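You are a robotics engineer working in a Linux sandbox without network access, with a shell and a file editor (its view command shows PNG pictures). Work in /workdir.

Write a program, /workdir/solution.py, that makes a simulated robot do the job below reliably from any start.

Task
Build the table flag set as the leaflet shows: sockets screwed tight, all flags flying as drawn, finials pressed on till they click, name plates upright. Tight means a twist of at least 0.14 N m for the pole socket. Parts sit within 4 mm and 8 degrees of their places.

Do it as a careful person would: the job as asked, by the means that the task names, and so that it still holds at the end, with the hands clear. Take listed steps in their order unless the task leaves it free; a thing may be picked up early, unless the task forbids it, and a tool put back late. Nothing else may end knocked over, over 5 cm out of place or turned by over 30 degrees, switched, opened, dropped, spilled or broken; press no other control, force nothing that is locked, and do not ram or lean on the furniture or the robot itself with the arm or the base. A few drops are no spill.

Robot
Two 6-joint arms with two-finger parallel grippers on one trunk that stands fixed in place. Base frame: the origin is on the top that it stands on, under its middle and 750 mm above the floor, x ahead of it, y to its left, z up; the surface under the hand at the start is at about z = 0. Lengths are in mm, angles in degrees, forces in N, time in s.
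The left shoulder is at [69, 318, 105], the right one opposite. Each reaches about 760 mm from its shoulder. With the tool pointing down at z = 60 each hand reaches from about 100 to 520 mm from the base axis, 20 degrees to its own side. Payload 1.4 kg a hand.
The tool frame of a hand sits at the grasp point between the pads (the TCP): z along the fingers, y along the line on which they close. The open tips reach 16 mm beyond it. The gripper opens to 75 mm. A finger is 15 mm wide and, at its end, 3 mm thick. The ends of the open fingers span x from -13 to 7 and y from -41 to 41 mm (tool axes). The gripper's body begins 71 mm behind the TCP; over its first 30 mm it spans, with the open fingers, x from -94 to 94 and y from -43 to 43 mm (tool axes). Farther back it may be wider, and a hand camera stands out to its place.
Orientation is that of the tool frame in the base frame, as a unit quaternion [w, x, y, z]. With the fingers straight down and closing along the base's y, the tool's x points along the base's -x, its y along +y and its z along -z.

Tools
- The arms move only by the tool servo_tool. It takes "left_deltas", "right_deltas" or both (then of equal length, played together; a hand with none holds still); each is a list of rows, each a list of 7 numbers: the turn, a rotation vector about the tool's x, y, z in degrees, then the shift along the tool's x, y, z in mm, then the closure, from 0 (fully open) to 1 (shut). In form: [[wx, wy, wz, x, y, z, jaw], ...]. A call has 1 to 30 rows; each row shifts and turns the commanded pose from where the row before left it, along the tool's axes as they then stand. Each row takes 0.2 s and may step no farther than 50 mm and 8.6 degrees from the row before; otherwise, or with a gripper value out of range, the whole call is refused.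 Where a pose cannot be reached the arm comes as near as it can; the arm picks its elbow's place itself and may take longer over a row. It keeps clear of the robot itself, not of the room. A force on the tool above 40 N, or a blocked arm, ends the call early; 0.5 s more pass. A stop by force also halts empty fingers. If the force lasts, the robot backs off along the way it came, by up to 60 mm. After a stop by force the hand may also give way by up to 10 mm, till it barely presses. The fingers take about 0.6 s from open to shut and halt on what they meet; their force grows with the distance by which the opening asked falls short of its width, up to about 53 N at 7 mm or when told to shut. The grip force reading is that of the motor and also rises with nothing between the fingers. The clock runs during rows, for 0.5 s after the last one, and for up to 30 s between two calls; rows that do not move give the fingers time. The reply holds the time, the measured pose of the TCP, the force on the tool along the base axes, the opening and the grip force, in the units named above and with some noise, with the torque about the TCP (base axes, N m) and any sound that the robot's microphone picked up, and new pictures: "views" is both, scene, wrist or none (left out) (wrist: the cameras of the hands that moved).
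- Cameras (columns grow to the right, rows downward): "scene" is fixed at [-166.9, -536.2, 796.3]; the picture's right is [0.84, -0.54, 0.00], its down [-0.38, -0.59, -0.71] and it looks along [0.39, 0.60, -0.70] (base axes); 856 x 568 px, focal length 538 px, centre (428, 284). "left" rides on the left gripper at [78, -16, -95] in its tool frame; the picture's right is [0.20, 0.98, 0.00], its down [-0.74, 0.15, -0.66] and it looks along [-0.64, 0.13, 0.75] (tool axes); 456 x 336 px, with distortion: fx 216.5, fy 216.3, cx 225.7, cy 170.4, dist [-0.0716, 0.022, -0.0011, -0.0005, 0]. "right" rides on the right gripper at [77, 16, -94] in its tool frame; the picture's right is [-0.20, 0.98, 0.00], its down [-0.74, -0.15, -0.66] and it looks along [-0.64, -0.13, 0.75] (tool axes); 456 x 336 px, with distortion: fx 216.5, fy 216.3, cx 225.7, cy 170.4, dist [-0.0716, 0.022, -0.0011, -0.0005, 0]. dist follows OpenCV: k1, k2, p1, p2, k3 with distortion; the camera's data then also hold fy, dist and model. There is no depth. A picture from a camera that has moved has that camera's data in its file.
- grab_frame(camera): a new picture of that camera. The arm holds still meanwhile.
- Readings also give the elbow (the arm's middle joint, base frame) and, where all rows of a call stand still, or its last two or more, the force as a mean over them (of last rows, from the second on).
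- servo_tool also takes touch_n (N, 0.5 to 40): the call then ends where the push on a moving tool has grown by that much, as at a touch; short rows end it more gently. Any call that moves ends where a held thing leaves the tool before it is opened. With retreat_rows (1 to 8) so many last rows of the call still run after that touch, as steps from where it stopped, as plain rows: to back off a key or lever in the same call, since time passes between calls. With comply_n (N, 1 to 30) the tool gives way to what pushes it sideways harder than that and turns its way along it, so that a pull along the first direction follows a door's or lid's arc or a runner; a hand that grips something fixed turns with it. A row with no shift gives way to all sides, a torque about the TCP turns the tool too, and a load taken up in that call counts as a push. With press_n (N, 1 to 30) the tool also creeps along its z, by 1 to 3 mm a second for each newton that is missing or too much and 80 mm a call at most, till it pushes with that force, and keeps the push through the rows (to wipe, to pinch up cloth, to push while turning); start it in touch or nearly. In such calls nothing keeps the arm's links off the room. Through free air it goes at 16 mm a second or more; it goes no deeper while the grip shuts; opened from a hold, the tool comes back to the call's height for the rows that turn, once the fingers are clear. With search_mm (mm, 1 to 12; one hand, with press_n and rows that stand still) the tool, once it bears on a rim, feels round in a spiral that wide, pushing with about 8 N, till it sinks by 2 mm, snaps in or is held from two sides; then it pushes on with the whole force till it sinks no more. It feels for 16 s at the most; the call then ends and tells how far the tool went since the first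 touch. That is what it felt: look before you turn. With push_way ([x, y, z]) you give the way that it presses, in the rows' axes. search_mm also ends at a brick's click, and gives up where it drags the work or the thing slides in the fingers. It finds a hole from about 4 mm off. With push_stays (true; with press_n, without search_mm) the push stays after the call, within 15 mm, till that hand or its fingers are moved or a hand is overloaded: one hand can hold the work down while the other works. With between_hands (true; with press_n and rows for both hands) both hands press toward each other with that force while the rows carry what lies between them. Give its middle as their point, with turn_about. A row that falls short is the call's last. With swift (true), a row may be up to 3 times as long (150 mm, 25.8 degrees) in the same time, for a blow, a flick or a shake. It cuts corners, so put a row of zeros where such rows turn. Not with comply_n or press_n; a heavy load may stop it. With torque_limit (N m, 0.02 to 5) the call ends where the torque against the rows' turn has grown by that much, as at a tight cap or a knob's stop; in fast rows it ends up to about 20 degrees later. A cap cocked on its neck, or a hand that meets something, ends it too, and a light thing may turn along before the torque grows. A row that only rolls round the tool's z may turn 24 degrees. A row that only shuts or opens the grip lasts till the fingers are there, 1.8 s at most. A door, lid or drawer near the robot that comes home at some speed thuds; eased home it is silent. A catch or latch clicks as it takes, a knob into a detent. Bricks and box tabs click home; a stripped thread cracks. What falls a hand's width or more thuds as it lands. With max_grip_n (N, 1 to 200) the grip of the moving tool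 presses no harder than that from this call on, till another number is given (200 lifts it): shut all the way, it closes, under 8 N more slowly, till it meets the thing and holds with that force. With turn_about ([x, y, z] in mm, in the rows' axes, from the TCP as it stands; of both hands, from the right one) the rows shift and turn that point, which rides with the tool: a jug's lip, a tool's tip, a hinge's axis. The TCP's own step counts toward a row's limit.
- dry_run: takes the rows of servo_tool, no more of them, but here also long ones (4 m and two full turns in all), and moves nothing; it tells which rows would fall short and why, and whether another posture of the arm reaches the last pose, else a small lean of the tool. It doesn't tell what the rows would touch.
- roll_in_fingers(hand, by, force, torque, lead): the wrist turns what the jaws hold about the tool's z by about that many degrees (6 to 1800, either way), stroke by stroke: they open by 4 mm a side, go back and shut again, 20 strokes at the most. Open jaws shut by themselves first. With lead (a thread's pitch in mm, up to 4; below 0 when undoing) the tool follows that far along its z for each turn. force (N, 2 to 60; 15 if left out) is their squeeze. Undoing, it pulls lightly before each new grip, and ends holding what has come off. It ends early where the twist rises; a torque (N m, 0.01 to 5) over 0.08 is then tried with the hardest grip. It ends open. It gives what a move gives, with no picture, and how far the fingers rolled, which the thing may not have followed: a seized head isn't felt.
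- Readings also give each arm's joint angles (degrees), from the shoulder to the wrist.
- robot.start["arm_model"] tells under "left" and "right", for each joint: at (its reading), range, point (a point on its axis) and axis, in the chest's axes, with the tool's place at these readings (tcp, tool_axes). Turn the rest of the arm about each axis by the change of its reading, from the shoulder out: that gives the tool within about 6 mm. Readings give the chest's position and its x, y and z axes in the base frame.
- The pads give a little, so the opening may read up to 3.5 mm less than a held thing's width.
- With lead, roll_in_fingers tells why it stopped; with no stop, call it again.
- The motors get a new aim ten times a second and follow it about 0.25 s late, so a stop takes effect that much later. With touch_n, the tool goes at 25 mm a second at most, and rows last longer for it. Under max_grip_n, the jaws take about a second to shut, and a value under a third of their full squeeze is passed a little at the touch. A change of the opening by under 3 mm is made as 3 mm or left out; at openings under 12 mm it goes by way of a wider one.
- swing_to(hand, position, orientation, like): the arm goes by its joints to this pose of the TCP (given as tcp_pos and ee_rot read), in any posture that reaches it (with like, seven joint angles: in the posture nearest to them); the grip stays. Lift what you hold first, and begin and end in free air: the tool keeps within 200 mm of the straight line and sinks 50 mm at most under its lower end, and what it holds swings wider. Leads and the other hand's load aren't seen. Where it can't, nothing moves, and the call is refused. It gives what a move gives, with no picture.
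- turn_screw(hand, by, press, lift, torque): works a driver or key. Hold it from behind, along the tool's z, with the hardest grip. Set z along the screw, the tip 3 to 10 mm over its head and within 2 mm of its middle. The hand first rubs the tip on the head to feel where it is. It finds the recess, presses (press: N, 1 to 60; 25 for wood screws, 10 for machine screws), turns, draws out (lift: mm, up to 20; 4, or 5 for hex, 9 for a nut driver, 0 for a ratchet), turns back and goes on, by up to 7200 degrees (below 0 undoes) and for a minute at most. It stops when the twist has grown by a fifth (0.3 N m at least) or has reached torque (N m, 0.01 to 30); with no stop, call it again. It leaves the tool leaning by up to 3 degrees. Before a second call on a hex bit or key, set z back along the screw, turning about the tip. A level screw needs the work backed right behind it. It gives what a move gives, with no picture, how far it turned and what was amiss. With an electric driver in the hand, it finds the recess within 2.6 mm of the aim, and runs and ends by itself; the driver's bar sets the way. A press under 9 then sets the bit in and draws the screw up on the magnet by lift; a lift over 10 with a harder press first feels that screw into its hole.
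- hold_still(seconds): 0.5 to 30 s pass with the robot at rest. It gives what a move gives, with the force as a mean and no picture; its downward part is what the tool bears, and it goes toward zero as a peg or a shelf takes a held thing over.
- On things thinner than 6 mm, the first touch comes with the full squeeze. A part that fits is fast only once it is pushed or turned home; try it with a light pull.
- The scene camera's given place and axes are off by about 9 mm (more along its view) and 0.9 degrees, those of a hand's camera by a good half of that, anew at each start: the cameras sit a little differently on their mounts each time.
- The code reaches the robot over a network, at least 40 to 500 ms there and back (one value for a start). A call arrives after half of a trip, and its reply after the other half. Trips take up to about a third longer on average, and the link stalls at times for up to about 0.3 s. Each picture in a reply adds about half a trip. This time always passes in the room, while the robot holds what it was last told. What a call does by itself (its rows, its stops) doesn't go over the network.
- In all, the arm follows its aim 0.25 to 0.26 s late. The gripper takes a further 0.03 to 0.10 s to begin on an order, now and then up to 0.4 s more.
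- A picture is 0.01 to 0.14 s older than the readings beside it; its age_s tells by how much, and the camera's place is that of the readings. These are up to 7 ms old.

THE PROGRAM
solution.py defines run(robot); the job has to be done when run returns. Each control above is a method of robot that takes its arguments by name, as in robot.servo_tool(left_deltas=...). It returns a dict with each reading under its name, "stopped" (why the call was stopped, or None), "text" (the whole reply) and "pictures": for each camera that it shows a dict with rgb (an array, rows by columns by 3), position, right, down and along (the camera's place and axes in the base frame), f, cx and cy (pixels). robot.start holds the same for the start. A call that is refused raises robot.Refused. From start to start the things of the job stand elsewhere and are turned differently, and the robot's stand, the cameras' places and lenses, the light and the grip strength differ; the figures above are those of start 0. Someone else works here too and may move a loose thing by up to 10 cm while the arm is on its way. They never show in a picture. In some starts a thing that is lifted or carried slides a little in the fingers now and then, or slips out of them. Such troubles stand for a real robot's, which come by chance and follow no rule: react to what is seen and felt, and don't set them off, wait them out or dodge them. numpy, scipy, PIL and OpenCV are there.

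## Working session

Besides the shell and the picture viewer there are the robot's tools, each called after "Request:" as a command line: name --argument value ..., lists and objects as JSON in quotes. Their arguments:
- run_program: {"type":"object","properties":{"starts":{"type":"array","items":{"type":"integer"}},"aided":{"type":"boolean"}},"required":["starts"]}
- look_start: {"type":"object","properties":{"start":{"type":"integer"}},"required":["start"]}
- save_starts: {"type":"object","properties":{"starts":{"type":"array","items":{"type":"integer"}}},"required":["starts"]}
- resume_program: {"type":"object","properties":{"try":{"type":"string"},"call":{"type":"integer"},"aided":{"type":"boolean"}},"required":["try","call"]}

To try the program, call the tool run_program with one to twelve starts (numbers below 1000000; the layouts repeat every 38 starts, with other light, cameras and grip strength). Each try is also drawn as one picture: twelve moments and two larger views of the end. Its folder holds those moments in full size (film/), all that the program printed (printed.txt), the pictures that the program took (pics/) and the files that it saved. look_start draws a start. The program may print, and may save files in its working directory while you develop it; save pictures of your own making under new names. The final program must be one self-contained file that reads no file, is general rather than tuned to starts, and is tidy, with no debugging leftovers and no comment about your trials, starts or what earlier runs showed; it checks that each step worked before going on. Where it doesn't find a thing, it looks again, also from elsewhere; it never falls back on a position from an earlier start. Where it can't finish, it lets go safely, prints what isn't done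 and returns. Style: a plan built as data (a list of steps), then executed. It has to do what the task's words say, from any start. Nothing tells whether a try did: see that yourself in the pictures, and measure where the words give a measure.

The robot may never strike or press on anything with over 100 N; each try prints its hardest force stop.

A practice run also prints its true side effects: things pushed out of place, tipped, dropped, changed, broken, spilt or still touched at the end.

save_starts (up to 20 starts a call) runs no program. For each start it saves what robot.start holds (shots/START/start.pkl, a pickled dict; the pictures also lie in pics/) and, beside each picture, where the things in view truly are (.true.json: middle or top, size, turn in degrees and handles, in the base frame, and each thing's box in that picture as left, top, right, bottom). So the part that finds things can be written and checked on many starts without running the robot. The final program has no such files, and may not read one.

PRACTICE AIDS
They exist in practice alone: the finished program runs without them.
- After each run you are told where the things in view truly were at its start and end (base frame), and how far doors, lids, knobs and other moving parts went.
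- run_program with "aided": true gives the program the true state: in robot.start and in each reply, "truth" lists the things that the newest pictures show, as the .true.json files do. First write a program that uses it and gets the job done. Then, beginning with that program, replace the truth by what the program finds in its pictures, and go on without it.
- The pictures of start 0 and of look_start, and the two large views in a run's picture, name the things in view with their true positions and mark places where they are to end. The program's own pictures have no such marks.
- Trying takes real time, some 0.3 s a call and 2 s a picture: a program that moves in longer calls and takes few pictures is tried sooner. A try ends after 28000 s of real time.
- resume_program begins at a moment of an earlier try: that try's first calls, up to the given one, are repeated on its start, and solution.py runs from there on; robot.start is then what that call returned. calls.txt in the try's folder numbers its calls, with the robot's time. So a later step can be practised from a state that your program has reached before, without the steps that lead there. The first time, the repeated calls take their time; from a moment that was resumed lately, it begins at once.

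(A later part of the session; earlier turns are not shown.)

```bash
cd /workdir && cat > t127.py <<'EOF'
from t119 import *
go('044_start96',783,stand_plate,0,show=('move','letter','TROU','plate scores','pick miss','slid','pushed to'))
EOF
timeout 500 python t127.py; sed -n 1,200p src/i_cell.py
```

```text
044_start96 783 8s
   China plate scores 0.90 0.98 (known 0.90 0.98), 2.8 mm from where it was, lean 0
   move: right cost 15.7 w 3.8 grasp at [20.4 0. 30.4] tilt 50 goal [416.6 23.8 22.6] lean 4
   pick miss [-0.9 0.2 -1.1 0. 0.2 0. ]
   move: right cost 11.5 w 3.8 grasp at [19.6 0.2 30. ] tilt 50 goal [416.6 23.8 22.6] lean 4
   slid 1.6 [-45.1 0.4 2.5]
   pushed to (0.8, 1, 7.0) [-9.3 0.8 -0.8] [ 2.7 4.6 -1.1] 3.5
   pushed to (1.5, 1, 7.0) [-20.1 -0.5 -4.4] [ 2.8 3.9 -1.1] 3.5
   pushed to (2.5, 0.6, 4) [-29.7 -1.4 -7.4] [ 1.4 1. -0.6] 3.5
   pushed to (3, 0.6, 1) [-30.6 -2.4 -9. ] [ 0. -2. -0.3] 3.5
   pushed to (4, 0.4, -1, 2) [-30.6 -3.4 -18.1] [-0.4 -4.7 -2.1] 3.5
   pushed to (4, 0.3, -1, -2) [-30.3 -2.1 -11.9] [-1. -3.9 2. ] 3.5
   pushed to (7, 0, 0) [-33. -4.8 -23.6] [-0.1 -5.1 0.2] 3.5
   lettering 9.0 -0.1999999999999993 0.23415170275583036 aside 0.3636363636363623 way [-0.2 1. 0.1] False
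   lettering 2.5 -5.199999999999999 0.04347816968646756 aside -9.454545454545451 way [-0.1 -1. 0.2] False
   lettering 2.5 -5.199999999999999 0.03093241441390618 aside -9.454545454545451 way [-0.2 -1. 0.2] False
   lettering -2.0 -5.199999999999999 0.17886791105222355 aside 8.251765676409478 way [-0.1 0.8 0.5] False
   China plate scores 0.69 0.72 (known 0.02 0.06), 37.8 mm from where it was, lean 8
   China plate scores 0.67 0.70 (known 0.05 0.23), 39.3 mm from where it was, lean 3
   China plate scores 0.74 0.72 (known 0.05 0.23), 41.2 mm from where it was, lean 3
   TROUBLE the China plate is not in its seat


# ---------------------------------------------------------------- the work cell

# Joint angles of the left arm; the right arm takes them mirrored.
PARKED = (30, -25, 85, 70, 0, 0)
SURVEY = ((42, -41, 109, 82, 9, 39), (63, -22, 107, 71, -5, 91), (2, -12, 104, 81, -37, 80), (-57, -21, 107, 74, -23, 103),
          (-35, 22, 62, 62, 15, 35), (-35, -25, 105, 75, 0, -15), (-66, 34, 34, 76, -41, -102), (-50, 1, 121, -13, -29, -101),
          (-62, -3, 92, 60, -6, -100), (-56, -33, 105, 79, -2, -93), (0, -35, 105, 80, 0, 0), (5, 5, 80, 66, -8, -30),
          (9, -11, 102, 80, 34, -104), (70, -16, 111, 72, 46, -97))
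MAST = obstacle("mast", [Solid([(x + dx, y, z) for x, z in ((0, 0), (0, 80), (-330, 620)) for dx in (-45, 45) for y in (-45, 45)])])
FEET = [obstacle("arm foot", [box((-40, 40), (-102, 102), (0, 20))], shift(60, 300 * side)) for side in SIDES.values()]
UNSEEN = obstacle("room not yet seen", [box((215, 600), (130, 900), (0, 185)), box((140, 600), (-900, 900), (0, 120)),
                                     Solid([(x, y, z) for y in (-500, 600) for x, z in ((455, 0), (540, 330), (800, 0), (800, 330))])])


def mirrored(posture, side):
    return np.array(posture, float) * (side, 1, 1, 1, side, side)


class Cell:
    """Both arms and what is known to stand around them."""

    def __init__(self, robot):
        self.robot = robot
        self.arms = [Arm(robot, name) for name in SIDES]
        self.things = [MAST, *FEET, UNSEEN]
        self.busy, self.views, self.bare = None, [], None
        self.zones = []  # room that the arms keep out of for the time being
        self.mounted = {}  # the parts that are on the base, by their kind and place
        self.lost, self.troubles = set(), 0  # the things that seem to have moved; the troubles of the step at hand
        self.rng = np.random.default_rng(1)

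    def other(self, arm):
        return self.arms[1 - self.arms.index(arm)]

    def space(self, arm, hand=None, skip=(), beside=None):
        """The arm's room once the other arm is parked, unless that one is busy where it is, or is taken to be in the posture beside."""
        other = self.other(arm)
        things = [thing for thing in self.things + self.zones if thing not in (*skip, *arm.load(), *other.load())]
        if beside is None:
            beside = other.joints if other is self.busy else mirrored(PARKED, other.side)
        return Space(arm, things, other, beside, arm.hand(max(arm.width, arm.opening)) if hand is None else hand, skip)

    def free_arms(self):
        return [arm for arm in self.arms if arm.held is None]

    def holder(self, thing):
        return next((arm for arm in self.arms if arm.held is thing), None)

    def all(self, *kinds):
        return [thing for thing in self.things if thing.kind in kinds]

    @property
    def base(self):
        return self.all(BASE)[0]

    def loose(self, *kinds):
        """The parts of these kinds that are not yet on the base."""
        return [thing for thing in self.all(*kinds) if thing not in self.mounted.values()]

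    def others(self, *but):
        return [thing for thing in self.things if thing not in but and thing is not UNSEEN]

    def park(self, arm):
        posture = mirrored(PARKED, arm.side)
        if np.abs(arm.joints - posture).max() > 7:
            self.take_route(arm, self.space(arm, beside=self.other(arm).joints), posture)

    def go(self, arm, posture, opening=None):
        """Takes an arm to a posture through free air. The fingers go to the opening on the way; where room is short, they travel narrow."""
        if self.other(arm) is not self.busy:
            self.park(self.other(arm))
        if opening is None or abs(opening - arm.width) < 3:
            return self.take_route(arm, self.space(arm), posture, opening)
        both = self.space(arm, np.concatenate([arm.hand(max(opening, arm.width)), arm.hand(min(opening, arm.width))[:2 * len(FINGER_BALLS)]]))
        if both.clearance([arm.joints, posture]).min() > 10:
            return self.take_route(arm, both, posture, opening)
        if opening < arm.width:
            arm.set_opening(opening)
        self.take_route(arm, self.space(arm), posture)
        if opening != arm.opening:
            arm.set_opening(opening)

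    def take_route(self, arm, space, posture, opening=None):
        """Moves an arm by a free way. One that has lost its aim gets into the open first; where it won't follow, the way is planned anew."""
        for count in range(7):
            start = arm.joints
            if space.clearance(start)[0] > 8:
                arm.renew_aim(200)
            stops = space.route(arm.joints, posture)
            if stops:
                if arm.stale == np.inf:
                    line = np.linspace(arm.joints, stops[0], 30)
                    stops = [line[np.r_[space.clearance(line[:-1]) > 11, True].argmax()]]
                arm.opening = arm.opening if opening is None else opening
                if arm.travel(stops) and np.allclose(stops[-1], posture):
                    return
            elif count or space.clearance(start)[0] > TRAVEL_MARGIN:
                break
            if not stops or count and arm.stale == np.inf and np.abs(arm.joints - start).max() < 4:
                self.slip_away(arm, space)
        raise Trouble(f"the {arm.name} arm finds no free way")

    def slip_away(self, arm, space):
        """Takes an arm a little way out of a tight corner, in any direction in which the robot will follow."""
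        start = arm.joints
        ends = start + 8 * self.rng.normal(size=(300, 6))
        gaps = np.array([space.clearance(start + share * (ends - start)) for share in (0.15, 0.3, 0.5, 0.75, 1)])
        tools = arm.frames(ends)[:, 6]
        room = gaps[-1] + sum(gap_between(moved_balls(tools, balls), space.other) for balls in (GUARDED_HULL, FINGER_HULL)).clip(None, 200) / 4
        free = (gaps.min(0) > min(space.clearance(start)[0] - 1, 8)) & (arm.leeway(ends) > 2)
        for posture in cheap_first(ends, np.where(free, -room, np.inf), 12)[0]:
            if arm.first_short(arm.aims_for(np.linspace(start, posture, 7)[1:])[0]) is None and arm.travel([posture]):
                return

    def rise(self, arm):
        """Takes an arm straight up out of whatever stands round it, before anything has been seen."""
        start = arm.tool
        outward = np.cross(unit((start[:3, 3] - arm.build.root[:3, 3]) * (1, 1, 0)), UP)
        tools = np.array([nudge(start, np.r_[(z - start[2, 3]) * UP, outward * np.interp(z, (start[2, 3], 145, 250), (0, 3, 36))])
                          for z in np.linspace(start[2, 3], 250, 9)[1:]])
        path = arm.solve(tools)
        arm.opening = OPENING
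        arm.follow(path[np.isfinite(path).all(1)])
        arm.renew_aim()

    def calibrate(self):
        """Looks round with both hands, finds how the arms truly stand, and gives the points of the room that were matched."""
        for arm in self.arms:
            self.rise(arm)
        views = []
        for arm in self.arms:
            own = []
            for posture in SURVEY:
                self.go(arm, mirrored(posture, arm.side))
                own.append(arm.look())
            arm.build = Build(arm.side, find_mount(arm.side, own))
            for view in own:
                arm.place_view(view)
            views += own
        builds, points, miss = fit_builds([arm.build for arm in self.arms], views)
        print(f"arms calibrated on {len(points)} points, {miss:.2f} pixels off")
        for arm, build in zip(self.arms, builds):
            arm.build = build
            arm.gains = table_gains([arm.place_view(view) for view in views if view.side == arm.side])
        self.views = views
        self.change_frame(np.eye(4))
        return points

    def change_frame(self, change, things=()):
        for arm in self.arms:
            arm.build.root = change @ arm.build.root
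            for view in self.views:
                if view.side == arm.side:
                    arm.place_view(view)
        for thing in things:
            thing.pose = change @ thing.pose

    def sight_lines(self, eyes, point, skip=()):
        """Which of the eyes have a free line of sight to the point."""
        free, pieces = np.ones(len(eyes), bool), [piece for thing in self.others(*skip) for piece in thing.pieces()]
        if self.busy:
            pieces += gripper_pieces(self.busy.tool, self.busy.width)
            balls = np.concatenate([self.busy.body(self.busy.joints), moved_balls(self.busy.tool, gripper_balls(self.busy.side, 0)[2 * len(FINGER_BALLS):])])
            for share in np.linspace(0.2, 1, 9):
                free &= (length((point + share * (eyes - point))[:, None] - balls[:, :3]) > balls[:, 3] + 12).all(1)
        for solid, T in pieces:
            start = carry(inverse(T), [point])[0]
            if solid.distance(start) > 1:
                free &= solid.entry(start, carry(inverse(T), eyes) - start) > 1
        return free

    def look_at(self, point, distance, skip=(), apart_from=(), square_to=None, along=None, elevation=55, rate=None):
        """A picture of a point from about that distance: from another side than some views, square to a direction or along a line.

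        rate(arm, postures) gives further costs."""
        choices = []
        for arm in [arm for arm in self.arms if arm is not self.busy]:
            count = 6000 if rate or along is not None else 1500
            swing = np.degrees(np.arctan2(*(point - arm.build.root[:3, 3])[1::-1]))
            pitch, tip, roll, out, across, farther = self.rng.uniform((75, -65, -110, -75, -25, 0.85), (205, 65, 110, -35, 25, 1.5), (count, 6)).T
            tools = turn(Z, swing) @ turn(Y, pitch) @ turn(X, tip) @ turn(Z, roll)
            eye = arm.build.camera[:3, 3]
            ways = unit(np.column_stack([out, across * 0.6, np.full(count, 45.0)]) + (45, 0, 0) - eye)
            rays = np.einsum("nij,nj->ni", tools[:, :3, :3], ways)
            eyes = point - rays * distance * farther[:, None]
            tools[:, :3, 3] = eyes - tools[:, :3, :3] @ eye
            postures = arm.solve(tools)
            costs = (np.abs(postures - arm.joints).max(1) / 60 + 3 * np.abs(farther - 1)
                     + np.abs(np.degrees(np.arcsin(-rays[:, 2])) - elevation) / 25)
            for view in apart_from:
                costs += 4 * ramp(rays @ unit(point - view.camera[:3, 3]), 0.6, 1)
            if square_to is not None:
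                costs += 6 * (rays @ unit(square_to)) ** 2
            if along is not None:
                costs += 10 * (1 - np.abs(rays @ along))
            good = np.flatnonzero((arm.leeway(postures) > 3) & self.sight_lines(eyes, point, skip))
            if rate and len(good):
                costs[good] += rate(arm, postures[good])
```

```bash
cd /workdir && for s in 56 60 74; do echo == $s; grep -E "tug|tangle|meet|offered|TROUBLE|^pull" runs/042_start$s/out.txt | cut -c1-170 | head -48; done
```

```text
== 56
    tangle right German flag office flag True [-0.01 -0.95 -0.33] [-0.18  0.09  0.98]
    meet right 4.960699983396526 1.2 [56.73 -0.    9.09]
    offered 0.41 0.72 [-1.1  -2.7  -0.96  0.62  0.11 -0.25]
    tug 8 0.0 apart 7.3 [ 1.24 -0.71 -7.34 -1.57  1.12 -0.4 ] [ 1.9  2.1 -0.7] [-0.7 -3.8 -0.2] 13.5 0.8
    tug 8 16.0 apart 18.3 [ -4.17  -1.45 -20.95  -4.01  14.49   0.29] [ 1.9  2.1 -0.7] [-2.9 -3.1 -3.1] 13.5 0.8
    tug 8 -16.0 apart 1.8 [ 8.08 -2.34  0.99 -0.54 -8.89 -1.59] [ 1.9  2.1 -0.7] [-2.3 -4.7  0.2] 13.5 1.1
    tug 8 16.0 apart 20.0 [ -3.7   -1.22 -22.61  -4.28  13.48  -0.05] [ 1.9  2.1 -0.7] [-2.3 -2.3 -4.9] 13.5 0.8
    tug 8 -16.0 apart 4.0 [ 9.04 -2.25 -1.04 -1.16 -8.96 -1.83] [ 1.9  2.1 -0.7] [-1.9 -2.2 -2.8] 13.5 1.1
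    tug 8 16.0 apart 21.4 [ -3.71  -0.95 -24.07  -4.35  13.06  -0.22] [ 1.9  2.1 -0.7] [-0.5 -6.  -1.4] 13.5 0.8
    tug 8 -16.0 apart 6.1 [10.08 -2.51 -2.84 -1.56 -9.08 -2.  ] [ 1.9  2.1 -0.7] [-1.6 -5.3 -1.3] 13.5 1.1
    tug 8 0.0 apart 18.2 [ -5.28  -1.12 -21.24  -3.44   1.4   -0.11] [1.6 4.6 1.6] [-1.5 -8.1  3. ] 13.2 0.8
    tug 16 0.0 apart 22.2 [  0.4   -3.59 -23.49  -4.73   2.34  -0.93] [4.4 7.3 3.5] [ -3.3 -16.2   3.9] 13.2 0.8
    tug 16 16.0 apart 30.8 [ -5.27  -4.47 -34.61  -6.54  14.98  -0.34] [4.4 7.3 3.5] [ -7.9  -5.4 -10.4] 13.2 0.8
    tug 16 -16.0 apart 23.0 [ 10.25  -6.88 -20.85  -5.26  -6.94  -1.9 ] [4.4 7.3 3.5] [-2.5 -9.5 -1.2] 13.2 2.7
    tug 16 16.0 apart 32.6 [ -3.69  -4.04 -35.99  -6.99  14.14  -0.83] [4.4 7.3 3.5] [ -4.6  -4.2 -11.4] 13.2 0.8
    tug 16 -16.0 apart 25.5 [ 10.45  -5.98 -23.36  -5.81  -7.21  -2.09] [4.4 7.3 3.5] [ -1.9 -11.6   1.3] 13.2 2.4
    tug 16 16.0 apart 34.8 [ -4.74  -4.01 -38.68  -7.28  13.85  -0.8 ] [4.4 7.3 3.5] [ -2.4 -11.6  -1.1] 13.2 0.8
    tug 16 -16.0 apart 28.3 [ 11.82  -5.66 -25.83  -6.26  -7.62  -2.27] [4.4 7.3 3.5] [-3.7 -6.8 -4.9] 13.2 2.2
    tug 16 0.0 apart 37.1 [ -9.    -1.69 -42.63  -7.71   2.84   1.19] [3.7 9.5 2.6] [ -2.9 -12.7   0.3] 13.2 0.8
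    tug 23 0.0 apart 38.6 [ -2.87  -4.03 -42.07  -8.57   3.05  -0.02] [ 3.7 12.9  3.8] [ -3.2 -15.4   0.1] 13.2 0.8
TROUBLE at call 132 ['stops so far: 1, the hardest at 40 N', 'stopped in row 16 (right hand): the force on the tool passed its limit at 40 N (the readings are from after 
pull apart any flags that are stuck together: the right arm was stopped: stopped in row 16 (right hand): the force on the tool passed its limit at 40 N (the readings are 
TROUBLE at call 138 ['stops so far: 2, the hardest at 40 N', 'stopped in row 18 (right hand): the arm was blocked; the commanded pose is now the measured one']
pull apart any flags that are stuck together: the right arm was stopped: stopped in row 18 (right hand): the arm was blocked; the commanded pose is now the measured one
TROUBLE at call 144 ['stops so far: 3, the hardest at 40 N', 'stopped in row 19 (right hand): the arm was blocked; the commanded pose is now the measured one']
TROUBLE at call 146 ['stops so far: 4, the hardest at 40 N', 'stopped in row 7 (left hand): the force on the tool passed its limit at 40 N (the readings are from after th
TROUBLE at call 160 ['stops so far: 4, the hardest at 40 N']
pull apart any flags that are stuck together: the German flag is not between the fingers
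TROUBLE at call 280 ['stops so far: 4, the hardest at 40 N']
pull apart any flags that are stuck together: not every office flag is to be seen
TROUBLE at call 292 ['stops so far: 4, the hardest at 40 N']
pull apart any flags that are stuck together: no camera gets to see the place
TROUBLE at call 297 ['stops so far: 4, the hardest at 40 N']
pull apart any flags that are stuck together: no camera gets to see the place
== 60
    tangle right Chinese flag German flag False [-0.53 -0.02 -0.85] [ 0.01 -0.93  0.38]
    meet right 4.519408648305816 1.2 [73.09  0.   39.27]
    offered 0.30 0.47 [ 0.66  1.07 -0.57 -0.57  0.35 -1.12]
TROUBLE at call 101 []
pull apart any flags that are stuck together: the German flag is not where the right hand holds it out
TROUBLE at call 103 ['heard: thud', 'stopped in row 8 (right hand): the held thing left the tool; the commanded pose is now the measured one']
pull apart any flags that are stuck together: the left arm was stopped: stopped in row 8 (right hand): the held thing left the tool; the commanded pose is now the measure
TROUBLE at call 104 []
    tangle right German flag Chinese flag True [-1.  0.  0.] [ 0.82 -0.28  0.5 ]
    meet right -1.270356971607266 14.6 [-3.33  0.   40.15]
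    offered 0.58 0.79 [ 0.3   5.08 -4.22 -1.02 -3.65 -4.62]
    tug 8 0.0 apart 2.6 [-2.57  0.96 -1.23  0.07 -0.31 -0.52] [-2.1  2.4  0.4] [ 3.5 -7.1 -0.2] 13.9 14.0
    tug 8 16.0 apart 3.0 [-2.99 -1.78 -5.85  0.11 15.95 -1.01] [-2.1  2.4  0.4] [ 6.1 -7.5  1. ] 13.9 14.0
    tug 8 -16.0 apart 3.5 [ -3.46   6.54   5.02   1.9  -16.86   0.5 ] [-2.1  2.4  0.4] [-0.7 -4.  -7.7] 13.9 13.9
    tug 8 16.0 apart 3.7 [-3.72 -0.67 -8.37 -0.06 16.38 -0.81] [-2.1  2.4  0.4] [ 7.7 -4.2  3.9] 13.9 14.0
    tug 8 -16.0 apart 2.9 [ -2.94  10.38   1.63   1.77 -16.03   1.22] [-2.1  2.4  0.4] [ 0.4 -6.9 -6.6] 13.9 13.8
    tug 8 16.0 apart 4.2 [ -4.24   6.19 -12.24  -0.45  16.78   0.39] [-2.1  2.4  0.4] [ 5.3 -6.7  1.3] 13.9 14.0
    tug 8 -16.0 apart 2.4 [ -2.38  15.62  -2.04   1.46 -15.68   2.3 ] [-2.1  2.4  0.4] [-1.3 -5.7 -6.8] 13.9 13.7
    tug 8 0.0 apart 1.7 [-1.74 13.34 -0.23  0.95 -1.29  0.84] [-4.3  6.   1.5] [  6.  -10.    0.4] 13.9 13.8
    tug 16 0.0 apart 6.1 [-6.15 14.67 -7.35  0.14 -3.68  0.63] [-7.4  9.1  3.8] [ 10.  -13.9  -3.6] 13.9 13.8
    tug 16 16.0 apart 9.1 [ -9.13   8.06 -20.09  -1.15  14.45  -0.8 ] [-7.4  9.1  3.8] [11.7 -9.6  0.6] 13.9 13.9
    tug 16 -16.0 apart 9.6 [ -9.55  15.98  -4.19   1.46 -19.14   1.32] [-7.4  9.1  3.8] [ 2.3 -9.5 -7.9] 13.9 13.8
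    tug 16 16.0 apart 9.3 [ -9.32   7.82 -20.54  -1.21  14.4   -0.81] [-7.4  9.1  3.8] [  9.7 -11.9  -0.2] 13.9 13.9
    tug 16 -16.0 apart 10.6 [-10.55  16.09  -3.87   1.52 -18.98   1.32] [-7.4  9.1  3.8] [ 3.7 -8.1 -7.7] 13.9 13.7
    tug 16 16.0 apart 10.3 [-10.34   8.6  -21.75  -1.43  14.59  -0.76] [-7.4  9.1  3.8] [10.  -7.9  0.4] 13.9 13.8
    tug 16 -16.0 apart 11.3 [-11.28  17.95  -4.76   1.49 -19.09   1.51] [-7.4  9.1  3.8] [  5.3 -13.6  -5.7] 13.9 13.7
    tug 16 0.0 apart 10.7 [-10.65  12.97  -1.24  -0.38  -2.74  -0.86] [-5.5  8.5  3. ] [ 10.2 -11.3   1.9] 13.9 13.7
    tug 23 0.0 apart 15.5 [-15.49  15.37  -7.93  -0.58  -4.95  -1.61] [-7.8  9.8  5. ] [ 11.8 -15.   -2.4] 13.9 13.7
    tug 23 16.0 apart 19.2 [-19.16  10.3  -24.03  -1.47  13.8   -2.59] [-7.8  9.8  5. ] [ 9.  -8.4 -0.2] 13.9 13.7
    tug 23 -16.0 apart 21.5 [-21.48  17.78  -3.54   0.7  -21.08  -0.83] [-7.8  9.8  5. ] [  6.5 -10.3 -10.9] 13.9 13.7
    tug 23 16.0 apart 19.6 [-19.63   9.04 -26.37  -1.28  14.49  -3.21] [-7.8  9.8  5. ] [ 12.2 -10.6  -1.2] 13.9 13.7
TROUBLE at call 215 []
pull apart any flags that are stuck together: the left arm was stopped: stopped in row 5 (left hand): the held thing left the tool; the commanded pose is now the measured
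    tangle right Chinese flag German flag False [-0.25 -0.   -0.97] [-0.11  0.91  0.41]
    meet right 3.5888811556613285 1.2 [71.09  0.    9.36]
    offered 0.41 0.59 [ 1.53  0.35  0.65 -2.16  2.65  0.93]
    tangle left German flag Chinese flag True [-1.  0.  0.] [ 0.24 -0.01  0.97]
    meet left -0.5143955636242656 14.6 [-3.46  2.   32.49]
    offered 0.58 0.78 [-2.72  3.95  0.37 -0.88 -2.24 -1.34]
    tug 8 0.0 apart 4.3 [-4.33  0.92 -0.6   0.56 -0.4   0.32] [-1.5 -2.6  0.3] [2.6 7.4 1. ] 0.8 13.5
    tug 8 16.0 apart 10.9 [-10.94  -2.28  -0.15   3.4   13.62  -1.36] [-1.5 -2.6  0.3] [-5.9  5.1 -1.9] 0.8 13.7
    tug 8 -16.0 apart 5.5 [ -5.54   4.95   6.24  -3.95 -14.77   0.51] [-1.5 -2.6  0.3] [5.3 4.1 1.1] 0.8 13.5
    tug 8 16.0 apart 15.2 [-15.22 -12.26   2.96   2.97  13.38  -3.98] [-1.5 -2.6  0.3] [-8.3  6.6 -2.7] 0.8 13.8
    tug 8 -16.0 apart 8.8 [ -8.79   2.64  10.62  -4.91 -15.56  -0.  ] [-1.5 -2.6  0.3] [ 5.6 -0.2  1.9] 0.8 13.5
    tug 8 16.0 apart 14.1 [-14.05 -11.44   1.32   3.4   13.07  -3.81] [-1.5 -2.6  0.3] [-5.   4.5 -1.3] 0.8 13.8
    tug 8 -16.0 apart 8.9 [ -8.91   1.35  11.7   -4.48 -15.96  -0.54] [-1.5 -2.6  0.3] [ 5.8 -0.2  2.7] 0.8 13.5
    tug 8 0.0 apart 17.3 [-17.25  -4.73  14.51  -2.74  -1.29  -1.73] [ 0.3 -1.7  0.5] [-3.1  4.4 -1.2] 0.7 13.7
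    tug 16 0.0 apart 17.7 [-17.73  -1.99   7.43  -3.26  -3.76  -2.79] [-3.4 -6.9 -0.1] [0.6 9.7 3.7] 0.7 13.7
== 74
TROUBLE at call 140 []
pull apart any flags that are stuck together: the fingers missed the Chinese flag and shut to 17 mm
    tangle right office flag German flag False [-0.2  -0.02  0.98] [0.83 0.31 0.46]
    meet right 4.196478859179161 1.2 [77.11  0.   54.28]
    offered 0.05 0.29 [-2.83  1.03  2.39  1.52 -0.47  0.55]
TROUBLE at call 185 []
pull apart any flags that are stuck together: the German flag is not where the right hand holds it out
    tangle left Chinese flag German flag False [ 0.81 -0.02 -0.58] [-0.82 -0.48  0.32]
    meet left 7.635568828483063 1.2 [86.08 -0.   48.  ]
    offered 0.07 0.50 [-1.13  1.87 -1.21 -2.57  1.27 -0.17]
    tangle right German flag Chinese flag True [-0.98 -0.    0.17] [-0.27 -0.02  0.96]
    meet right -0.8778423829285157 14.6 [-5.22  0.   20.96]
    offered 0.23 0.65 [-0.43  0.38  0.57  2.31 -0.71 -0.92]
    tug 8 0.0 apart 3.0 [-3.05 -1.2  -0.09  0.52  1.31  0.58] [-0.8  6.5 -1.2] [ 2.  -8.3  2.1] 0.7 14.1
    tug 8 16.0 apart 8.0 [-8.57 -6.51 -2.43  0.4  17.73 -0.15] [-0.8  6.5 -1.2] [-0.1 -3.7 -6.7] 0.7 13.9
    tug 8 -16.0 apart 1.4 [ -2.23  -0.09  -4.67  -0.06 -13.38   0.86] [-0.8  6.5 -1.2] [ -1.  -11.5   2.2] 0.7 13.9
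    tug 8 16.0 apart 7.9 [-9.41 -4.21 -7.6  -0.2  18.62  0.89] [-0.8  6.5 -1.2] [ 4.8 -6.5 -2.1] 0.7 13.9
    tug 8 -16.0 apart 1.7 [ -2.7   -0.4   -5.31   0.04 -13.46   1.09] [-0.8  6.5 -1.2] [  0.  -11.3   3. ] 0.7 13.9
    tug 8 16.0 apart 8.2 [-9.72 -4.08 -7.9   0.1  18.74  1.03] [-0.8  6.5 -1.2] [ 3.9 -7.  -3.3] 0.7 13.9
    tug 8 -16.0 apart 1.7 [ -2.73   0.36  -5.63  -0.19 -13.31   0.99] [-0.8  6.5 -1.2] [ -0.6 -11.2   3. ] 0.7 13.9
    tug 8 0.0 apart 7.6 [-6.06 -3.35  9.33  1.26  4.06  1.05] [ 0.   8.  -0.3] [ 0.2 -6.5 -5.7] 0.7 13.9
    tug 16 0.0 apart 6.7 [-7.37 -1.2  -3.38  1.43  2.34  0.47] [-0.6  9.4 -0.4] [  1.4 -11.5  -2.1] 0.7 13.9
    tug 16 16.0 apart 13.4 [-14.6   -2.7   -5.83   1.93  19.25   0.25] [-0.6  9.4 -0.4] [ 0.1 -9.8 -6.2] 0.7 13.9
    tug 16 -16.0 apart 5.3 [ -6.98   3.71  -9.02   1.1  -12.1    1.03] [-0.6  9.4 -0.4] [ -0.5 -15.9   2. ] 0.7 14.1
    tug 16 16.0 apart 15.8 [-18.07  -0.6  -11.67   1.45  20.65   1.15] [-0.6  9.4 -0.4] [ 6.1 -9.4 -7.1] 0.7 13.9
    tug 16 -16.0 apart 6.0 [ -7.9    4.75 -10.18   0.76 -11.56   1.13] [-0.6  9.4 -0.4] [  3.1 -16.8   2.7] 0.7 14.1
    tug 16 16.0 apart 17.3 [-19.95  -0.64 -13.65   1.33  21.56   1.3 ] [-0.6  9.4 -0.4] [  4.6 -11.2  -5.8] 0.7 13.9
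    tug 16 -16.0 apart 7.3 [ -9.08   4.43  -9.76   1.11 -11.48   1.37] [-0.6  9.4 -0.4] [ -0.1 -15.3   1.5] 0.7 14.1
    tug 16 0.0 apart 14.0 [-13.25  -3.16   5.75   1.66   6.66   1.81] [-1.  11.4 -0.1] [  6.  -11.2  -0.8] 0.7 14.1
    tug 23 0.0 apart 13.2 [-14.37  -0.1   -5.35   1.39   4.77   1.07] [-3.2 11.7 -3.4] [  3.1 -16.3  -3.2] 0.7 14.1
    tug 23 16.0 apart 21.4 [-22.98  -2.55  -7.03   2.01  22.14   0.4 ] [-3.2 11.7 -3.4] [  5.2 -14.6  -5.1] 0.7 14.1
    tug 23 -16.0 apart 10.5 [-12.23   4.37  -8.77   0.99  -9.9    1.58] [-3.2 11.7 -3.4] [ -0.3 -18.3   2.9] 0.7 14.1
    tug 23 16.0 apart 22.4 [-24.89   0.26 -11.9    1.48  23.48   1.61] [-3.2 11.7 -3.4] [  5.4 -13.6  -6.1] 0.7 14.1
    tug 23 -16.0 apart 11.9 [-13.93   4.38 -10.65   0.8   -9.42   1.77] [-3.2 11.7 -3.4] [  2.5 -20.7   1.6] 0.7 14.1
    tug 23 16.0 apart 24.3 [-26.99   0.22 -13.21   1.5   23.95   1.69] [-3.2 11.7 -3.4] [  6.  -15.9  -2.9] 0.7 14.1
    tug 23 -16.0 apart 12.9 [-15.16   4.21 -11.61   0.48  -9.1    1.86] [-3.2 11.7 -3.4] [  0.  -13.9   2.4] 0.7 14.1
    tug 23 0.0 apart 24.5 [-23.36  -2.71   8.61   1.75  10.65   2.7 ] [ 0.  12.3  1.1] [  3.6 -13.4  -5.1] 0.7 14.1
    tug 29 0.0 apart 22.5 [-23.14   0.47  -1.91   1.47   8.78   2.07] [-0.3 16.9  1.6] [  3.3 -19.4  -2.1] 0.7 14.1
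    tug 29 16.0 apart 31.9 [-32.49  -1.04  -0.69   2.6   26.08   1.35] [-0.3 16.9  1.6] [  5.8 -18.4  -3.9] 0.7 14.1
    tug 29 -16.0 apart 19.1 [-19.82   4.33  -2.51   0.79  -6.88   2.39] [-0.3 16.9  1.6] [ -1.9 -17.3   1.2] 0.7 13.9
    tug 29 16.0 apart 33.1 [-34.6   -0.63  -5.66   1.97  27.36   2.08] [-0.3 16.9  1.6] [  6.1 -17.5  -4.2] 0.7 13.4
TROUBLE at call 328 []
pull apart any flags that are stuck together: the left arm was stopped: stopped in row 30 (left hand): the held thing left the tool; the commanded pose is now the measure
    tangle left German flag Chinese flag False [ 0.5  -0.    0.87] [-0.83 -0.26  0.5 ]
    meet left 4.90467046582086 1.2 [84.91 -0.   50.64]
    offered 0.22 0.29 [-0.73  1.15 -3.1  -5.78  1.16  0.27]
TROUBLE at call 390 []
pull apart any flags that are stuck together: the Chinese flag is not where the left hand holds it out
```

```bash
cd /workdir && for s in 56 60; do echo == $s; grep -E "EXP|TROUBLE|^pull" runs/044_start$s/out.txt | cut -c1-150 | head -48; done; cat tt.py | head -30; cat vv.py | head -40
```

```text
== 56
EXP areas [('German flag', 'office flag', np.int64(412))] call 72
EXP pry 8.542071597604037 right 46 28 [np.float64(0.862008031307063), np.float64(0.9551867226896462)] 0.0
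EXP down [-2.59 -3.95 -0.02 -0.64  0.56 -0.11] [1.7 0.9 4.2]
EXP open 48 width 48.3 grip 0.1 [-2.75 -8.84  0.58 -1.42  0.54 -0.31] [ 1.5 -2.7  4.8] None 
EXP open 51 width 50.8 grip 0.1 [ -2.72 -10.11   0.55  -1.72   0.53  -0.4 ] [ 1.5 -4.4  5. ] None 
EXP open 54 width 53.5 grip 0.0 [ -2.81 -11.56   0.55  -1.82   0.6   -0.29] [ 0.5 -2.5  4.2] None 
EXP open 75 width 74.5 grip 0.2 [ -2.75 -14.43   1.68  -2.65   0.74  -0.4 ] [ 0.1 -4.1  4.7] None 
EXP open 75 width 74.5 grip 0.0 [ -2.65 -14.35   1.6   -2.63   0.7   -0.39] [-0.3 -4.8  5.2] None 
EXP open 75 width 74.5 grip 0.1 [ -2.66 -14.28   1.54  -2.63   0.71  -0.38] [ 0.4 -4.3  4.7] None 
EXP open 75 width 74.5 grip 0.2 [ -2.65 -14.15   1.54  -2.62   0.7   -0.36] [ 0.1 -4.3  5.8] None 
EXP open 75 width 74.5 grip 0.1 [ -2.68 -13.96   1.48  -2.64   0.71  -0.3 ] [ 0.2 -4.3  4.7] None 
EXP shaken width 74.5 [ -2.52 -13.61   1.39  -2.42   0.82  -0.15] [-0.3 -5.5  6.3]
EXP shaken width 74.5 [ -2.44 -13.22   1.29  -2.36   0.85   0.01] [ 0.1 -4.5  6.1]
EXP shaken width 74.5 [ -2.25 -13.21   1.22  -2.36   0.89   0.01] [ 0.3 -4.7  5.6]
EXP areas [('German flag', 'office flag', np.int64(400))] call 137
EXP no pry
== 60
EXP areas [('German flag', 'Chinese flag', np.int64(608))] call 78
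EXP pry -1.7991774563407417 right 35 39 [np.float64(0.9870149033215228), np.float64(0.9591428137791196)] 0.0
EXP down [-1.72  0.14  0.71 -0.13  0.1   0.  ] [-1.1 -0.5  4.7]
EXP open 37 width 37.1 grip 0.0 [-4.28 -3.13  1.13 -0.68  0.72  0.09] [-1.  -1.   4.9] None 
EXP open 40 width 40.0 grip 0.0 [-4.71 -3.23  1.35 -0.81  0.77  0.14] [-0.7 -1.2  4. ] None 
EXP open 43 width 42.9 grip 0.1 [-5.09 -3.27  1.28 -0.78  0.83  0.11] [ 2.5 -1.   6.6] None 
EXP open 75 width 74.8 grip 0.1 [-10.67 -10.6    2.86  -2.05   2.1   -0.07] [ 1.2 -2.1  5.7] None 
EXP open 75 width 74.8 grip 0.0 [-10.18  -9.49   2.7   -1.86   1.97   0.01] [ 2.6 -2.1  6.4] None 
EXP open 75 width 74.8 grip 0.0 [-9.81 -8.9   2.5  -1.73  1.86  0.03] [ 0.1 -2.7  5.7] None 
EXP open 75 width 74.8 grip 0.1 [-9.42 -8.25  2.47 -1.65  1.75  0.09] [ 1.  -2.1  6. ] None 
EXP open 75 width 74.8 grip 0.1 [-9.25 -7.79  2.35 -1.53  1.71  0.11] [-0.8 -1.7  6.3] None 
EXP shaken width 74.8 [-9.22 -6.89  2.08 -1.45  1.85  0.21] [ 0.3 -1.5  6. ]
EXP shaken width 74.8 [-8.99 -5.86  2.15 -1.36  2.    0.32] [-2.3 -2.7  5. ]
EXP shaken width 74.8 [-8.73 -5.3   2.06 -1.29  2.07  0.48] [-4.8 -2.   5.8]
EXP areas [('German flag', 'Chinese flag', np.int64(596))] call 124
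EXP pry -0.31125404831627945 right 38 36 [np.float64(0.9321889769496607), np.float64(0.9831642538517862)] 0.0
EXP down [-0.78  1.17 -0.38 -0.14  0.17  0.13] [ 2.4 -0.1  5. ]
EXP open 40 width 37.1 grip 0.1 [-0.46  1.1   0.   -0.02  0.17  0.17] [-2.  -0.7  3.8] None 
EXP open 43 width 38.1 grip 0.2 [-0.37  1.62  0.25 -0.03  0.11  0.25] [0.6 0.5 4.6] None 
EXP open 46 width 39.5 grip 0.0 [-0.37  1.54  0.25 -0.03  0.11  0.24] [-0.1 -0.3  4.5] None 
EXP open 75 width 42.8 grip 0.0 [-0.46  1.08  0.31 -0.22  0.13  0.36] [-0.5 -0.6  4.5] None 
EXP open 75 width 44.5 grip 0.1 [-0.93  1.    0.11 -0.23  0.23  0.47] [-0.8 -1.   5.6] None 
EXP open 75 width 45.9 grip 0.1 [-1.    0.84  0.1  -0.24  0.25  0.46] [-1.3  0.   5.1] None 
EXP open 75 width 47.5 grip 0.2 [-1.18  0.83  0.15 -0.25  0.31  0.46] [-0.5  0.   4.7] None 
EXP open 75 width 49.0 grip 0.0 [-1.18  0.75  0.23 -0.25  0.3   0.45] [-1.3  0.2  6.1] None 
EXP shaken width 50.4 [-1.49  0.61  0.1  -0.35  0.33  0.47] [-5.1 -1.5  2.7]
EXP shaken width 51.7 [-1.39  0.4   0.31 -0.25  0.45  0.28] [-1.6 -1.2  5.2]
EXP shaken width 53.0 [-1.41 -0.14  0.37 -0.23  0.32  0.3 ] [-0.9  0.6  5.2]
TROUBLE at call 238 []
pull apart any flags that are stuck together: not every office flag is to be seen
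EXP areas [('German flag', 'Chinese flag', np.int64(240))] call 293
EXP pry -4.824836582301552 right 8 66 [np.float64(0.9648228247200894), np.float64(0.8118463945071963)] 14.0
EXP down [-2.79  0.21 -2.67 -0.26  0.71  0.14] [-3.  -0.2  4.3]
EXP open 10 width 9.9 grip 0.1 [-2.55  2.14 -2.42  0.49  0.78  0.13] [0.6 1.8 4.5] None 
EXP open 13 width 12.7 grip 0.0 [-2.82  2.68 -2.59  0.67  0.85  0.18] [-1.7  0.1  3.8] None 
EXP open 16 width 15.7 grip 0.0 [-2.89  3.79 -2.47  0.81  0.83  0.21] [-2.   0.1  5.6] None 
EXP open 75 width 74.6 grip 0.0 [-4.04 20.1   0.65  4.45  0.8   0.92] [-1.3  4.7  5.3] None 
EXP open 75 width 74.6 grip 0.1 [-4.05 19.94  0.57  4.43  0.81  0.9 ] [-1.   4.4  5.4] None 
EXP open 75 width 74.6 grip 0.1 [-3.95 19.81  0.58  4.35  0.77  0.89] [-0.8  4.   4.7] None 
EXP open 75 width 74.6 grip 0.1 [-3.88 19.63  0.51  4.32  0.76  0.97] [-1.6  5.1  5.1] None 
EXP open 75 width 74.6 grip 0.0 [-3.95 19.52  0.35  4.32  0.76  0.97] [-1.4  4.   6.3] None 
EXP shaken width 74.6 [-4.   19.41  0.28  4.13  0.76  0.98] [-2.9  3.2  5.6]
EXP shaken width 74.6 [-3.92 19.5   0.11  3.94  0.76  0.92] [-2.   3.6  5.7]
EXP shaken width 74.6 [-4.17 19.28  0.11  4.01  0.56  1.03] [-1.6  3.9  4.2]
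EXP areas [('German flag', 'Chinese flag', np.int64(24))] call 353
EXP no pry
import pickle,glob
def truth_at(run,call):
    T=pickle.load(open(f'/workdir/runs/{run}/views/{call:04d}.pkl','rb'))['truth'] or []
    if not isinstance(T,list): T=sum([v if isinstance(v,list) else v['things'] for v in T.values()],[])
    return T
def vcalls(run): return sorted(int(f[-8:-4]) for f in glob.glob(f'/workdir/runs/{run}/views/*.pkl'))
def track(run,name,lo,hi,near=None):
    last=None
    for c in vcalls(run):
        if lo<=c<=hi:
            s=sorted({(*map(int,t['centre']),int(t['yaw']),int(t['tilt'])) for t in truth_at(run,c) if name in t['name'] and 'yaw' in t and (near is None or abs(t['centre'][0]-near[0])+abs(t['centre'][1]-near[1])<near[2])})
            if s and s!=last: print(c,*s,end='; '); last=s
    print()
# vv.py run kind half cols [calls...] : crops round the held thing (or the one of that kind nearest the picture's middle), with the believed outline
import sys,glob
from lg import *
from mont import mont
KINDS={k.name:k for k in [*[k for k in globals().values() if isinstance(k,Kind)],UNSEEN.kind,BASE,POLE_BOARD,FLAG_BOARD,SOCKET,FINIAL,POLE,TRAY,LEAFLET,*FLAGS,*PLATES]}
def vload(run,call):
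    d=pickle.load(open(f'/workdir/runs/{run}/views/{call:04d}.pkl','rb')); v=unpack(d); v.things=[Thing(KINDS[n],p) for n,p,h in d['things']]; v.held=next((t for t,x in zip(v.things,d['things']) if x[2]),None); return v
def calls(run): return sorted(int(f[-8:-4]) for f in glob.glob(f'/workdir/runs/{run}/views/*.pkl'))
def shot(v,p,half,n=250,things=(),label=''):
    l=carry(inverse(v.camera),[p])[0]; c=to_pixels(l); h=half*FOCAL/max(l[2],60); s=n/(2*h); M=np.array([[-s,0,(c[0]+h)*s],[0,-s,(c[1]+h)*s]])
    im=cv2.warpAffine(np.clip(v.rgb*v.gains*1.15,0,255).astype(np.uint8)[...,::-1],M,(n,n),flags=cv2.INTER_CUBIC)
    for t in things:
        for u in trace(t.kind.solids,t.pose,v,()).pixels@M[:,:2].T+M[:,2]: cv2.circle(im,(int(u[0]*8),int(u[1]*8)),5,(0,255,0),-1,cv2.LINE_AA,3)
    cv2.putText(im,label,(3,12),0,.45,(255,255,0),1); return im
if __name__=='__main__':
    run,kind,half,cols=sys.argv[1],sys.argv[2],float(sys.argv[3]),int(sys.argv[4]); cs=[int(c) for c in sys.argv[5:]] or calls(run); ims=[]
    if len(cs)==2 and cs[1]<0: cs=[c for c in calls(run) if cs[0]<=c<=-cs[1]]
    for c in cs:
        v=vload(run,c); ts=[t for t in v.things if kind in t.kind.name]
        t=v.held if v.held in ts else min(ts,key=lambda t:length(v.pixels([t.middle()])[0]-CENTRE)+length(t.middle()-v.camera[:3,3]))
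        ims.append(shot(v,t.middle(),half,1000//cols,[t],f'{c}{"H" if t is v.held else ""}'))
    cv2.imwrite('/workdir/v/a.png',mont(ims,cols))
```

```bash
cd /workdir && python -c "
from tt import *
for r in ('044_start74','044_start60','044_start56'): print(r,[c for c in vcalls(r) if 70<c<175])
for n in ('Chin','German fl','office'): track('044_start74',n,130,200)
"; cat t85.py; python lc.py 044_start74 136 166 | cut -c1-200; sed -n 95,160p src/b_shapes.py
```

```text
044_start74 [71, 74, 77, 80, 83, 86, 88, 90, 92, 95, 98, 101, 104, 106, 108, 110, 113, 116, 119, 121, 125, 127, 129, 131, 133, 135, 137, 142, 151, 155, 158, 161, 165, 167, 169, 171, 173]
044_start60 [72, 74, 76, 78, 80, 85, 94, 98, 101, 104, 106, 108, 111, 114, 116, 118, 120, 122, 124, 126, 131, 140, 144, 147, 150, 152, 154, 156, 159, 161, 164, 166, 168, 171]
044_start56 [72, 75, 80, 89, 93, 96, 99, 102, 104, 106, 108, 111, 114, 116, 118, 120, 122, 124, 126, 129, 131, 133, 135, 137]


131 (277, -309, 15, -8, 90); 142 (277, -309, 16, -8, 90); 151 (260, -279, 16, -38, 90); 155 (259, -272, 15, -46, 90); 158 (261, -272, 47, -46, 89); 161 (227, -261, 49, -41, 93); 165 (435, -204, 18, -172, 89); 
from vv import *
ims=[]
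for a in sys.argv[1:]:
    run,cs=a.split(':'); run=run if 'start' in run else '041_start'+run
    for c in cs.split(','):
        v=vload(run,int(c)); im=np.clip(v.rgb*v.gains*1.15,0,255).astype(np.uint8)[::-1,::-1,::-1].copy()
        cv2.putText(im,f'{run[-2:]} {c}',(3,12),0,.45,(255,255,0),1); ims.append(im)
cv2.imwrite('v/a.png',mont(ims,3))
136 servo r 17 [ 340 -293   56] [  9   9 111  60  90 -53] w 17.2 F [6 2 0] 
137 servo r 1 views=wrist [ 340 -293   56] [  9   9 111  60  90 -53] w 17.2 F [4 1 1] 
138 servo r 9 [ 339 -291   46] [  9   9 114  57  90 -52] w 17.2 F [-1  0  1] 
139 servo r 9 [ 340 -290   45] [  9   9 113  57  90 -52] w 17.2 F [1 0 2] 
140 servo r 6 [ 340 -291   31] [  9  10 115  54  90 -53] w 17.2 F [1 0 5] 
140 dry_r r 8 every row is in reach
141 servo r 8 [ 340 -290   31] [  9  10 115  54  90 -53] w 17.2 F [3 2 5] 
142 servo r 1 views=wrist [ 340 -290   31] [  9  10 115  54  90 -53] w 17.2 F [2 1 6] 
143 servo r 4 max_grip_n=200 [ 339 -290   32] [  9  10 115  54  89 -53] w 33.0 F [-1  0  5] 
144 servo r 4 max_grip_n=200 [ 339 -290   31] [  9  10 115  54  89 -53] w 34.3 F [0 2 6] 
145 servo r 4 max_grip_n=200 [ 338 -290   31] [  9  10 115  54  89 -53] w 37.2 F [1 1 6] 
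146 servo r 25 max_grip_n=200 [ 341 -292   32] [  9  10 115  54  90 -53] w 43.1 F [0 0 5] 
147 servo r 25 max_grip_n=200 [ 341 -292   32] [  9  10 115  54  90 -53] w 45.5 F [2 0 6] 
148 servo r 25 max_grip_n=200 [ 341 -292   32] [  9  10 115  54  90 -53] w 48.2 F [1 0 6] 
149 servo r 25 max_grip_n=200 [ 341 -292   32] [  9  10 115  54  90 -53] w 51.0 F [1 0 6] 
150 servo r 25 max_grip_n=200 [ 341 -292   32] [  9  10 115  54  90 -54] w 53.7 F [2 0 6] 
151 servo r 1 views=wrist [ 342 -292   32] [  9  10 115  54  90 -54] w 53.9 F [1 0 6] 
152 servo r 20 [ 342 -291   32] [  9  10 115  54  90 -54] w 56.1 F [ 6 -1  7] 
153 servo r 20 [ 343 -293   32] [  9  10 115  54  90 -54] w 58.5 F [ 0 -1  6] 
154 servo r 20 [ 344 -293   33] [  9  10 115  54  91 -54] w 60.7 F [ 1 -2  7] 
155 servo r 1 views=wrist [ 344 -294   33] [  9  10 115  54  91 -54] w 61.2 F [ 1 -2  6] 
156 servo r 2 [ 340 -292   32] [  9  10 115  55  90 -54] w 47.5 F [0 0 5] 
157 servo r 6 [ 339 -292   64] [  9   8 110  62  90 -53] w 47.5 F [ 0  0 -3] 
158 servo r 1 views=wrist [ 339 -292   64] [  9   8 110  62  90 -53] w 47.5 F [ 0 -1 -2] 
159 swing r 0 [ 340 -292   64] [  9   8 110  62  90 -53] w 47.5 F [ 0 -1 -1] 
159 dry_r r 6 every row is in reach
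160 servo r 6 [ 309 -271   89] [ 21 -10 124  54 100 -50] w 62.7 F [3 1 1] 
161 servo r 1 views=wrist [ 309 -271   89] [ 21 -10 124  54 100 -50] w 63.1 F [4 0 0] 
161 dry_r r 15 every row is in reach
162 servo r 15 [ 340 -226   75] [ 22  31  83  86 108  27] w 66.0 F [-6 -4  4] 
163 servo r 15 [ 309 -273   90] [ 21  -8 122  56 102 -47] w 68.2 F [3 2 2] 
163 dry_r r 14 every row is in reach
164 servo r 14 [ 353 -227   64] [ 21  32  83  82 110  28] w 75.0 F [-6 -2 -1] 
165 servo r 1 views=wrist [ 353 -227   64] [ 21  32  83  82 110  28] w 75.0 F [-5 -2 -1] 
165 dry_r r 23 every row is in reach
166 servo r 23 [ 400 -270  113] [-13  25  86  84  67  89] w 75.0 F [-2  2  0] 
        return self.score + np.nan_to_num(self.support) - 0.25 * ramp(np.abs(lean(self.kind.rests) - lean(self.pose)).min(), 8, 25)

    def bounds(self):
        corners = carry(self.pose, self.kind.corners)
        return corners.min(0), corners.max(0)

    def at(self, *point):
        return carry(self.pose, [point])[0]

    def middle(self):
        return self.at(*self.kind.middle)

    def distance(self, points):
        local = carry(inverse(self.pose), points)
        return np.min([solid.distance(local) for solid in self.kind.solids], 0)


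def obstacle(name, solids, at=np.eye(4)):
    return Thing(Kind(name, solids), at)


# ---------------------------------------------------------------- the robot's own shape

OPENING, TIP = 75.0, 15.7
# A finger's cross-sections in tool axes: z, front x, back x, thickness.
FINGER = np.array([(TIP, 5.8, -5.6, 2.7), (-11.5, 6, -28.5, 7.4), (-38, 6, -47, 18.5), (-50, 6, -90, 23), (-62, 6, -92, 23)])
FINGER_PIECES = {side: [Solid([(x, side * y, z) for z, front, back, thick in FINGER[k:k + 2] for x in (front, back) for y in (0, thick)], "grip")
                        for k in range(4)] for side in (1, -1)}
PALM = box((-94, 13), (-45, 45), (-105, -52))


def finger_balls():
    balls = []
    for z, count in ((14.3, 4), (10, 4), (5, 4), (0, 4), (-6, 5), (-13, 5), (-21, 4), (-30, 4), (-40, 4), (-54, 6)):
        front, back, thick = (np.interp(-z, -FINGER[:, 0], FINGER[:, k]) for k in (1, 2, 3))
        balls += [(x, thick / 2, z, thick / 2) for x in np.linspace(front - thick / 2, back + thick / 2, count)]
    return np.array(balls)


FINGER_BALLS = finger_balls()
SHUT_FINGERS = np.concatenate([FINGER_BALLS, FINGER_BALLS * (1, -1, 1, 1)])
FINGER_HULL = np.array([(-5, 0, 0, 22), (-25, 0, -35, 38)])
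HAND_BALLS = np.array([(x, y, -73, 14) for x in (-82, -56, -30, -4) for y in (-31, -10, 10, 31)]
                      + [(-83, y, -100, 14) for y in (-25, 0, 25)] + [(-44, 0, z, 32) for z in (-100, -130, -165)]
                      + [(x, 0, -122 + (x + 15) / 8, 13) for x in (-5, 15, 35, 55, 70)])
# The robot keeps this wider hull of a hand off its own shoulders and feet, and then falls short of the pose asked.
GUARDED_HULL = np.array([(-10, 33, 4, 23), (-10, -33, 4, 23), (-10, 37, -61, 31), (-10, -37, -61, 31), (-55, 0, -64, 66)])
GUARDED_FEET = np.array([(60, 300 * side + y, 10, 48) for side in (1, -1) for y in (-72, -36, 0, 36, 72)])
LINK_BALLS = (np.array([(0, 0, -75, 50), (5, 0, -35, 46), (20, 0, 0, 48)]),
              np.array([(0, 0, z, 38) for z in (50, 95, 140, 185, 225)] + [(0, 0, 264, 48)]),
              np.array([(-35, 0, 35, 42)] + [(-60, 0, z, 33) for z in (75, 115, 155, 195)] + [(-60, 0, 245, 38)]),
              np.array([(0, 0, 74, 34), (-58, 0, 74, 40), (-45, 0, 35, 30)]))


def moved_balls(T, balls):
    centres = carry(T, balls[:, :3])
    return np.concatenate([centres, np.broadcast_to(balls[:, 3:], centres.shape[:-1] + (1,))], -1)


def gripper_balls(side, width):
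    fingers = FINGER_BALLS + (0, width / 2, 0, 0)
    return np.concatenate([fingers, fingers * (1, -1, 1, 1), HAND_BALLS, [(88, -18 * side, -107, 24)]])


def gripper_pieces(tool, width):
    return [(PALM, tool)] + [(piece, tool @ shift(y=side * width / 2)) for side in (1, -1) for piece in FINGER_PIECES[side]]
```

```bash
cd /workdir && python t85.py 044_start74:137,142,151,155,158,161 044_start60:126,131,140,144,147,150
```

```text
(no output)
```

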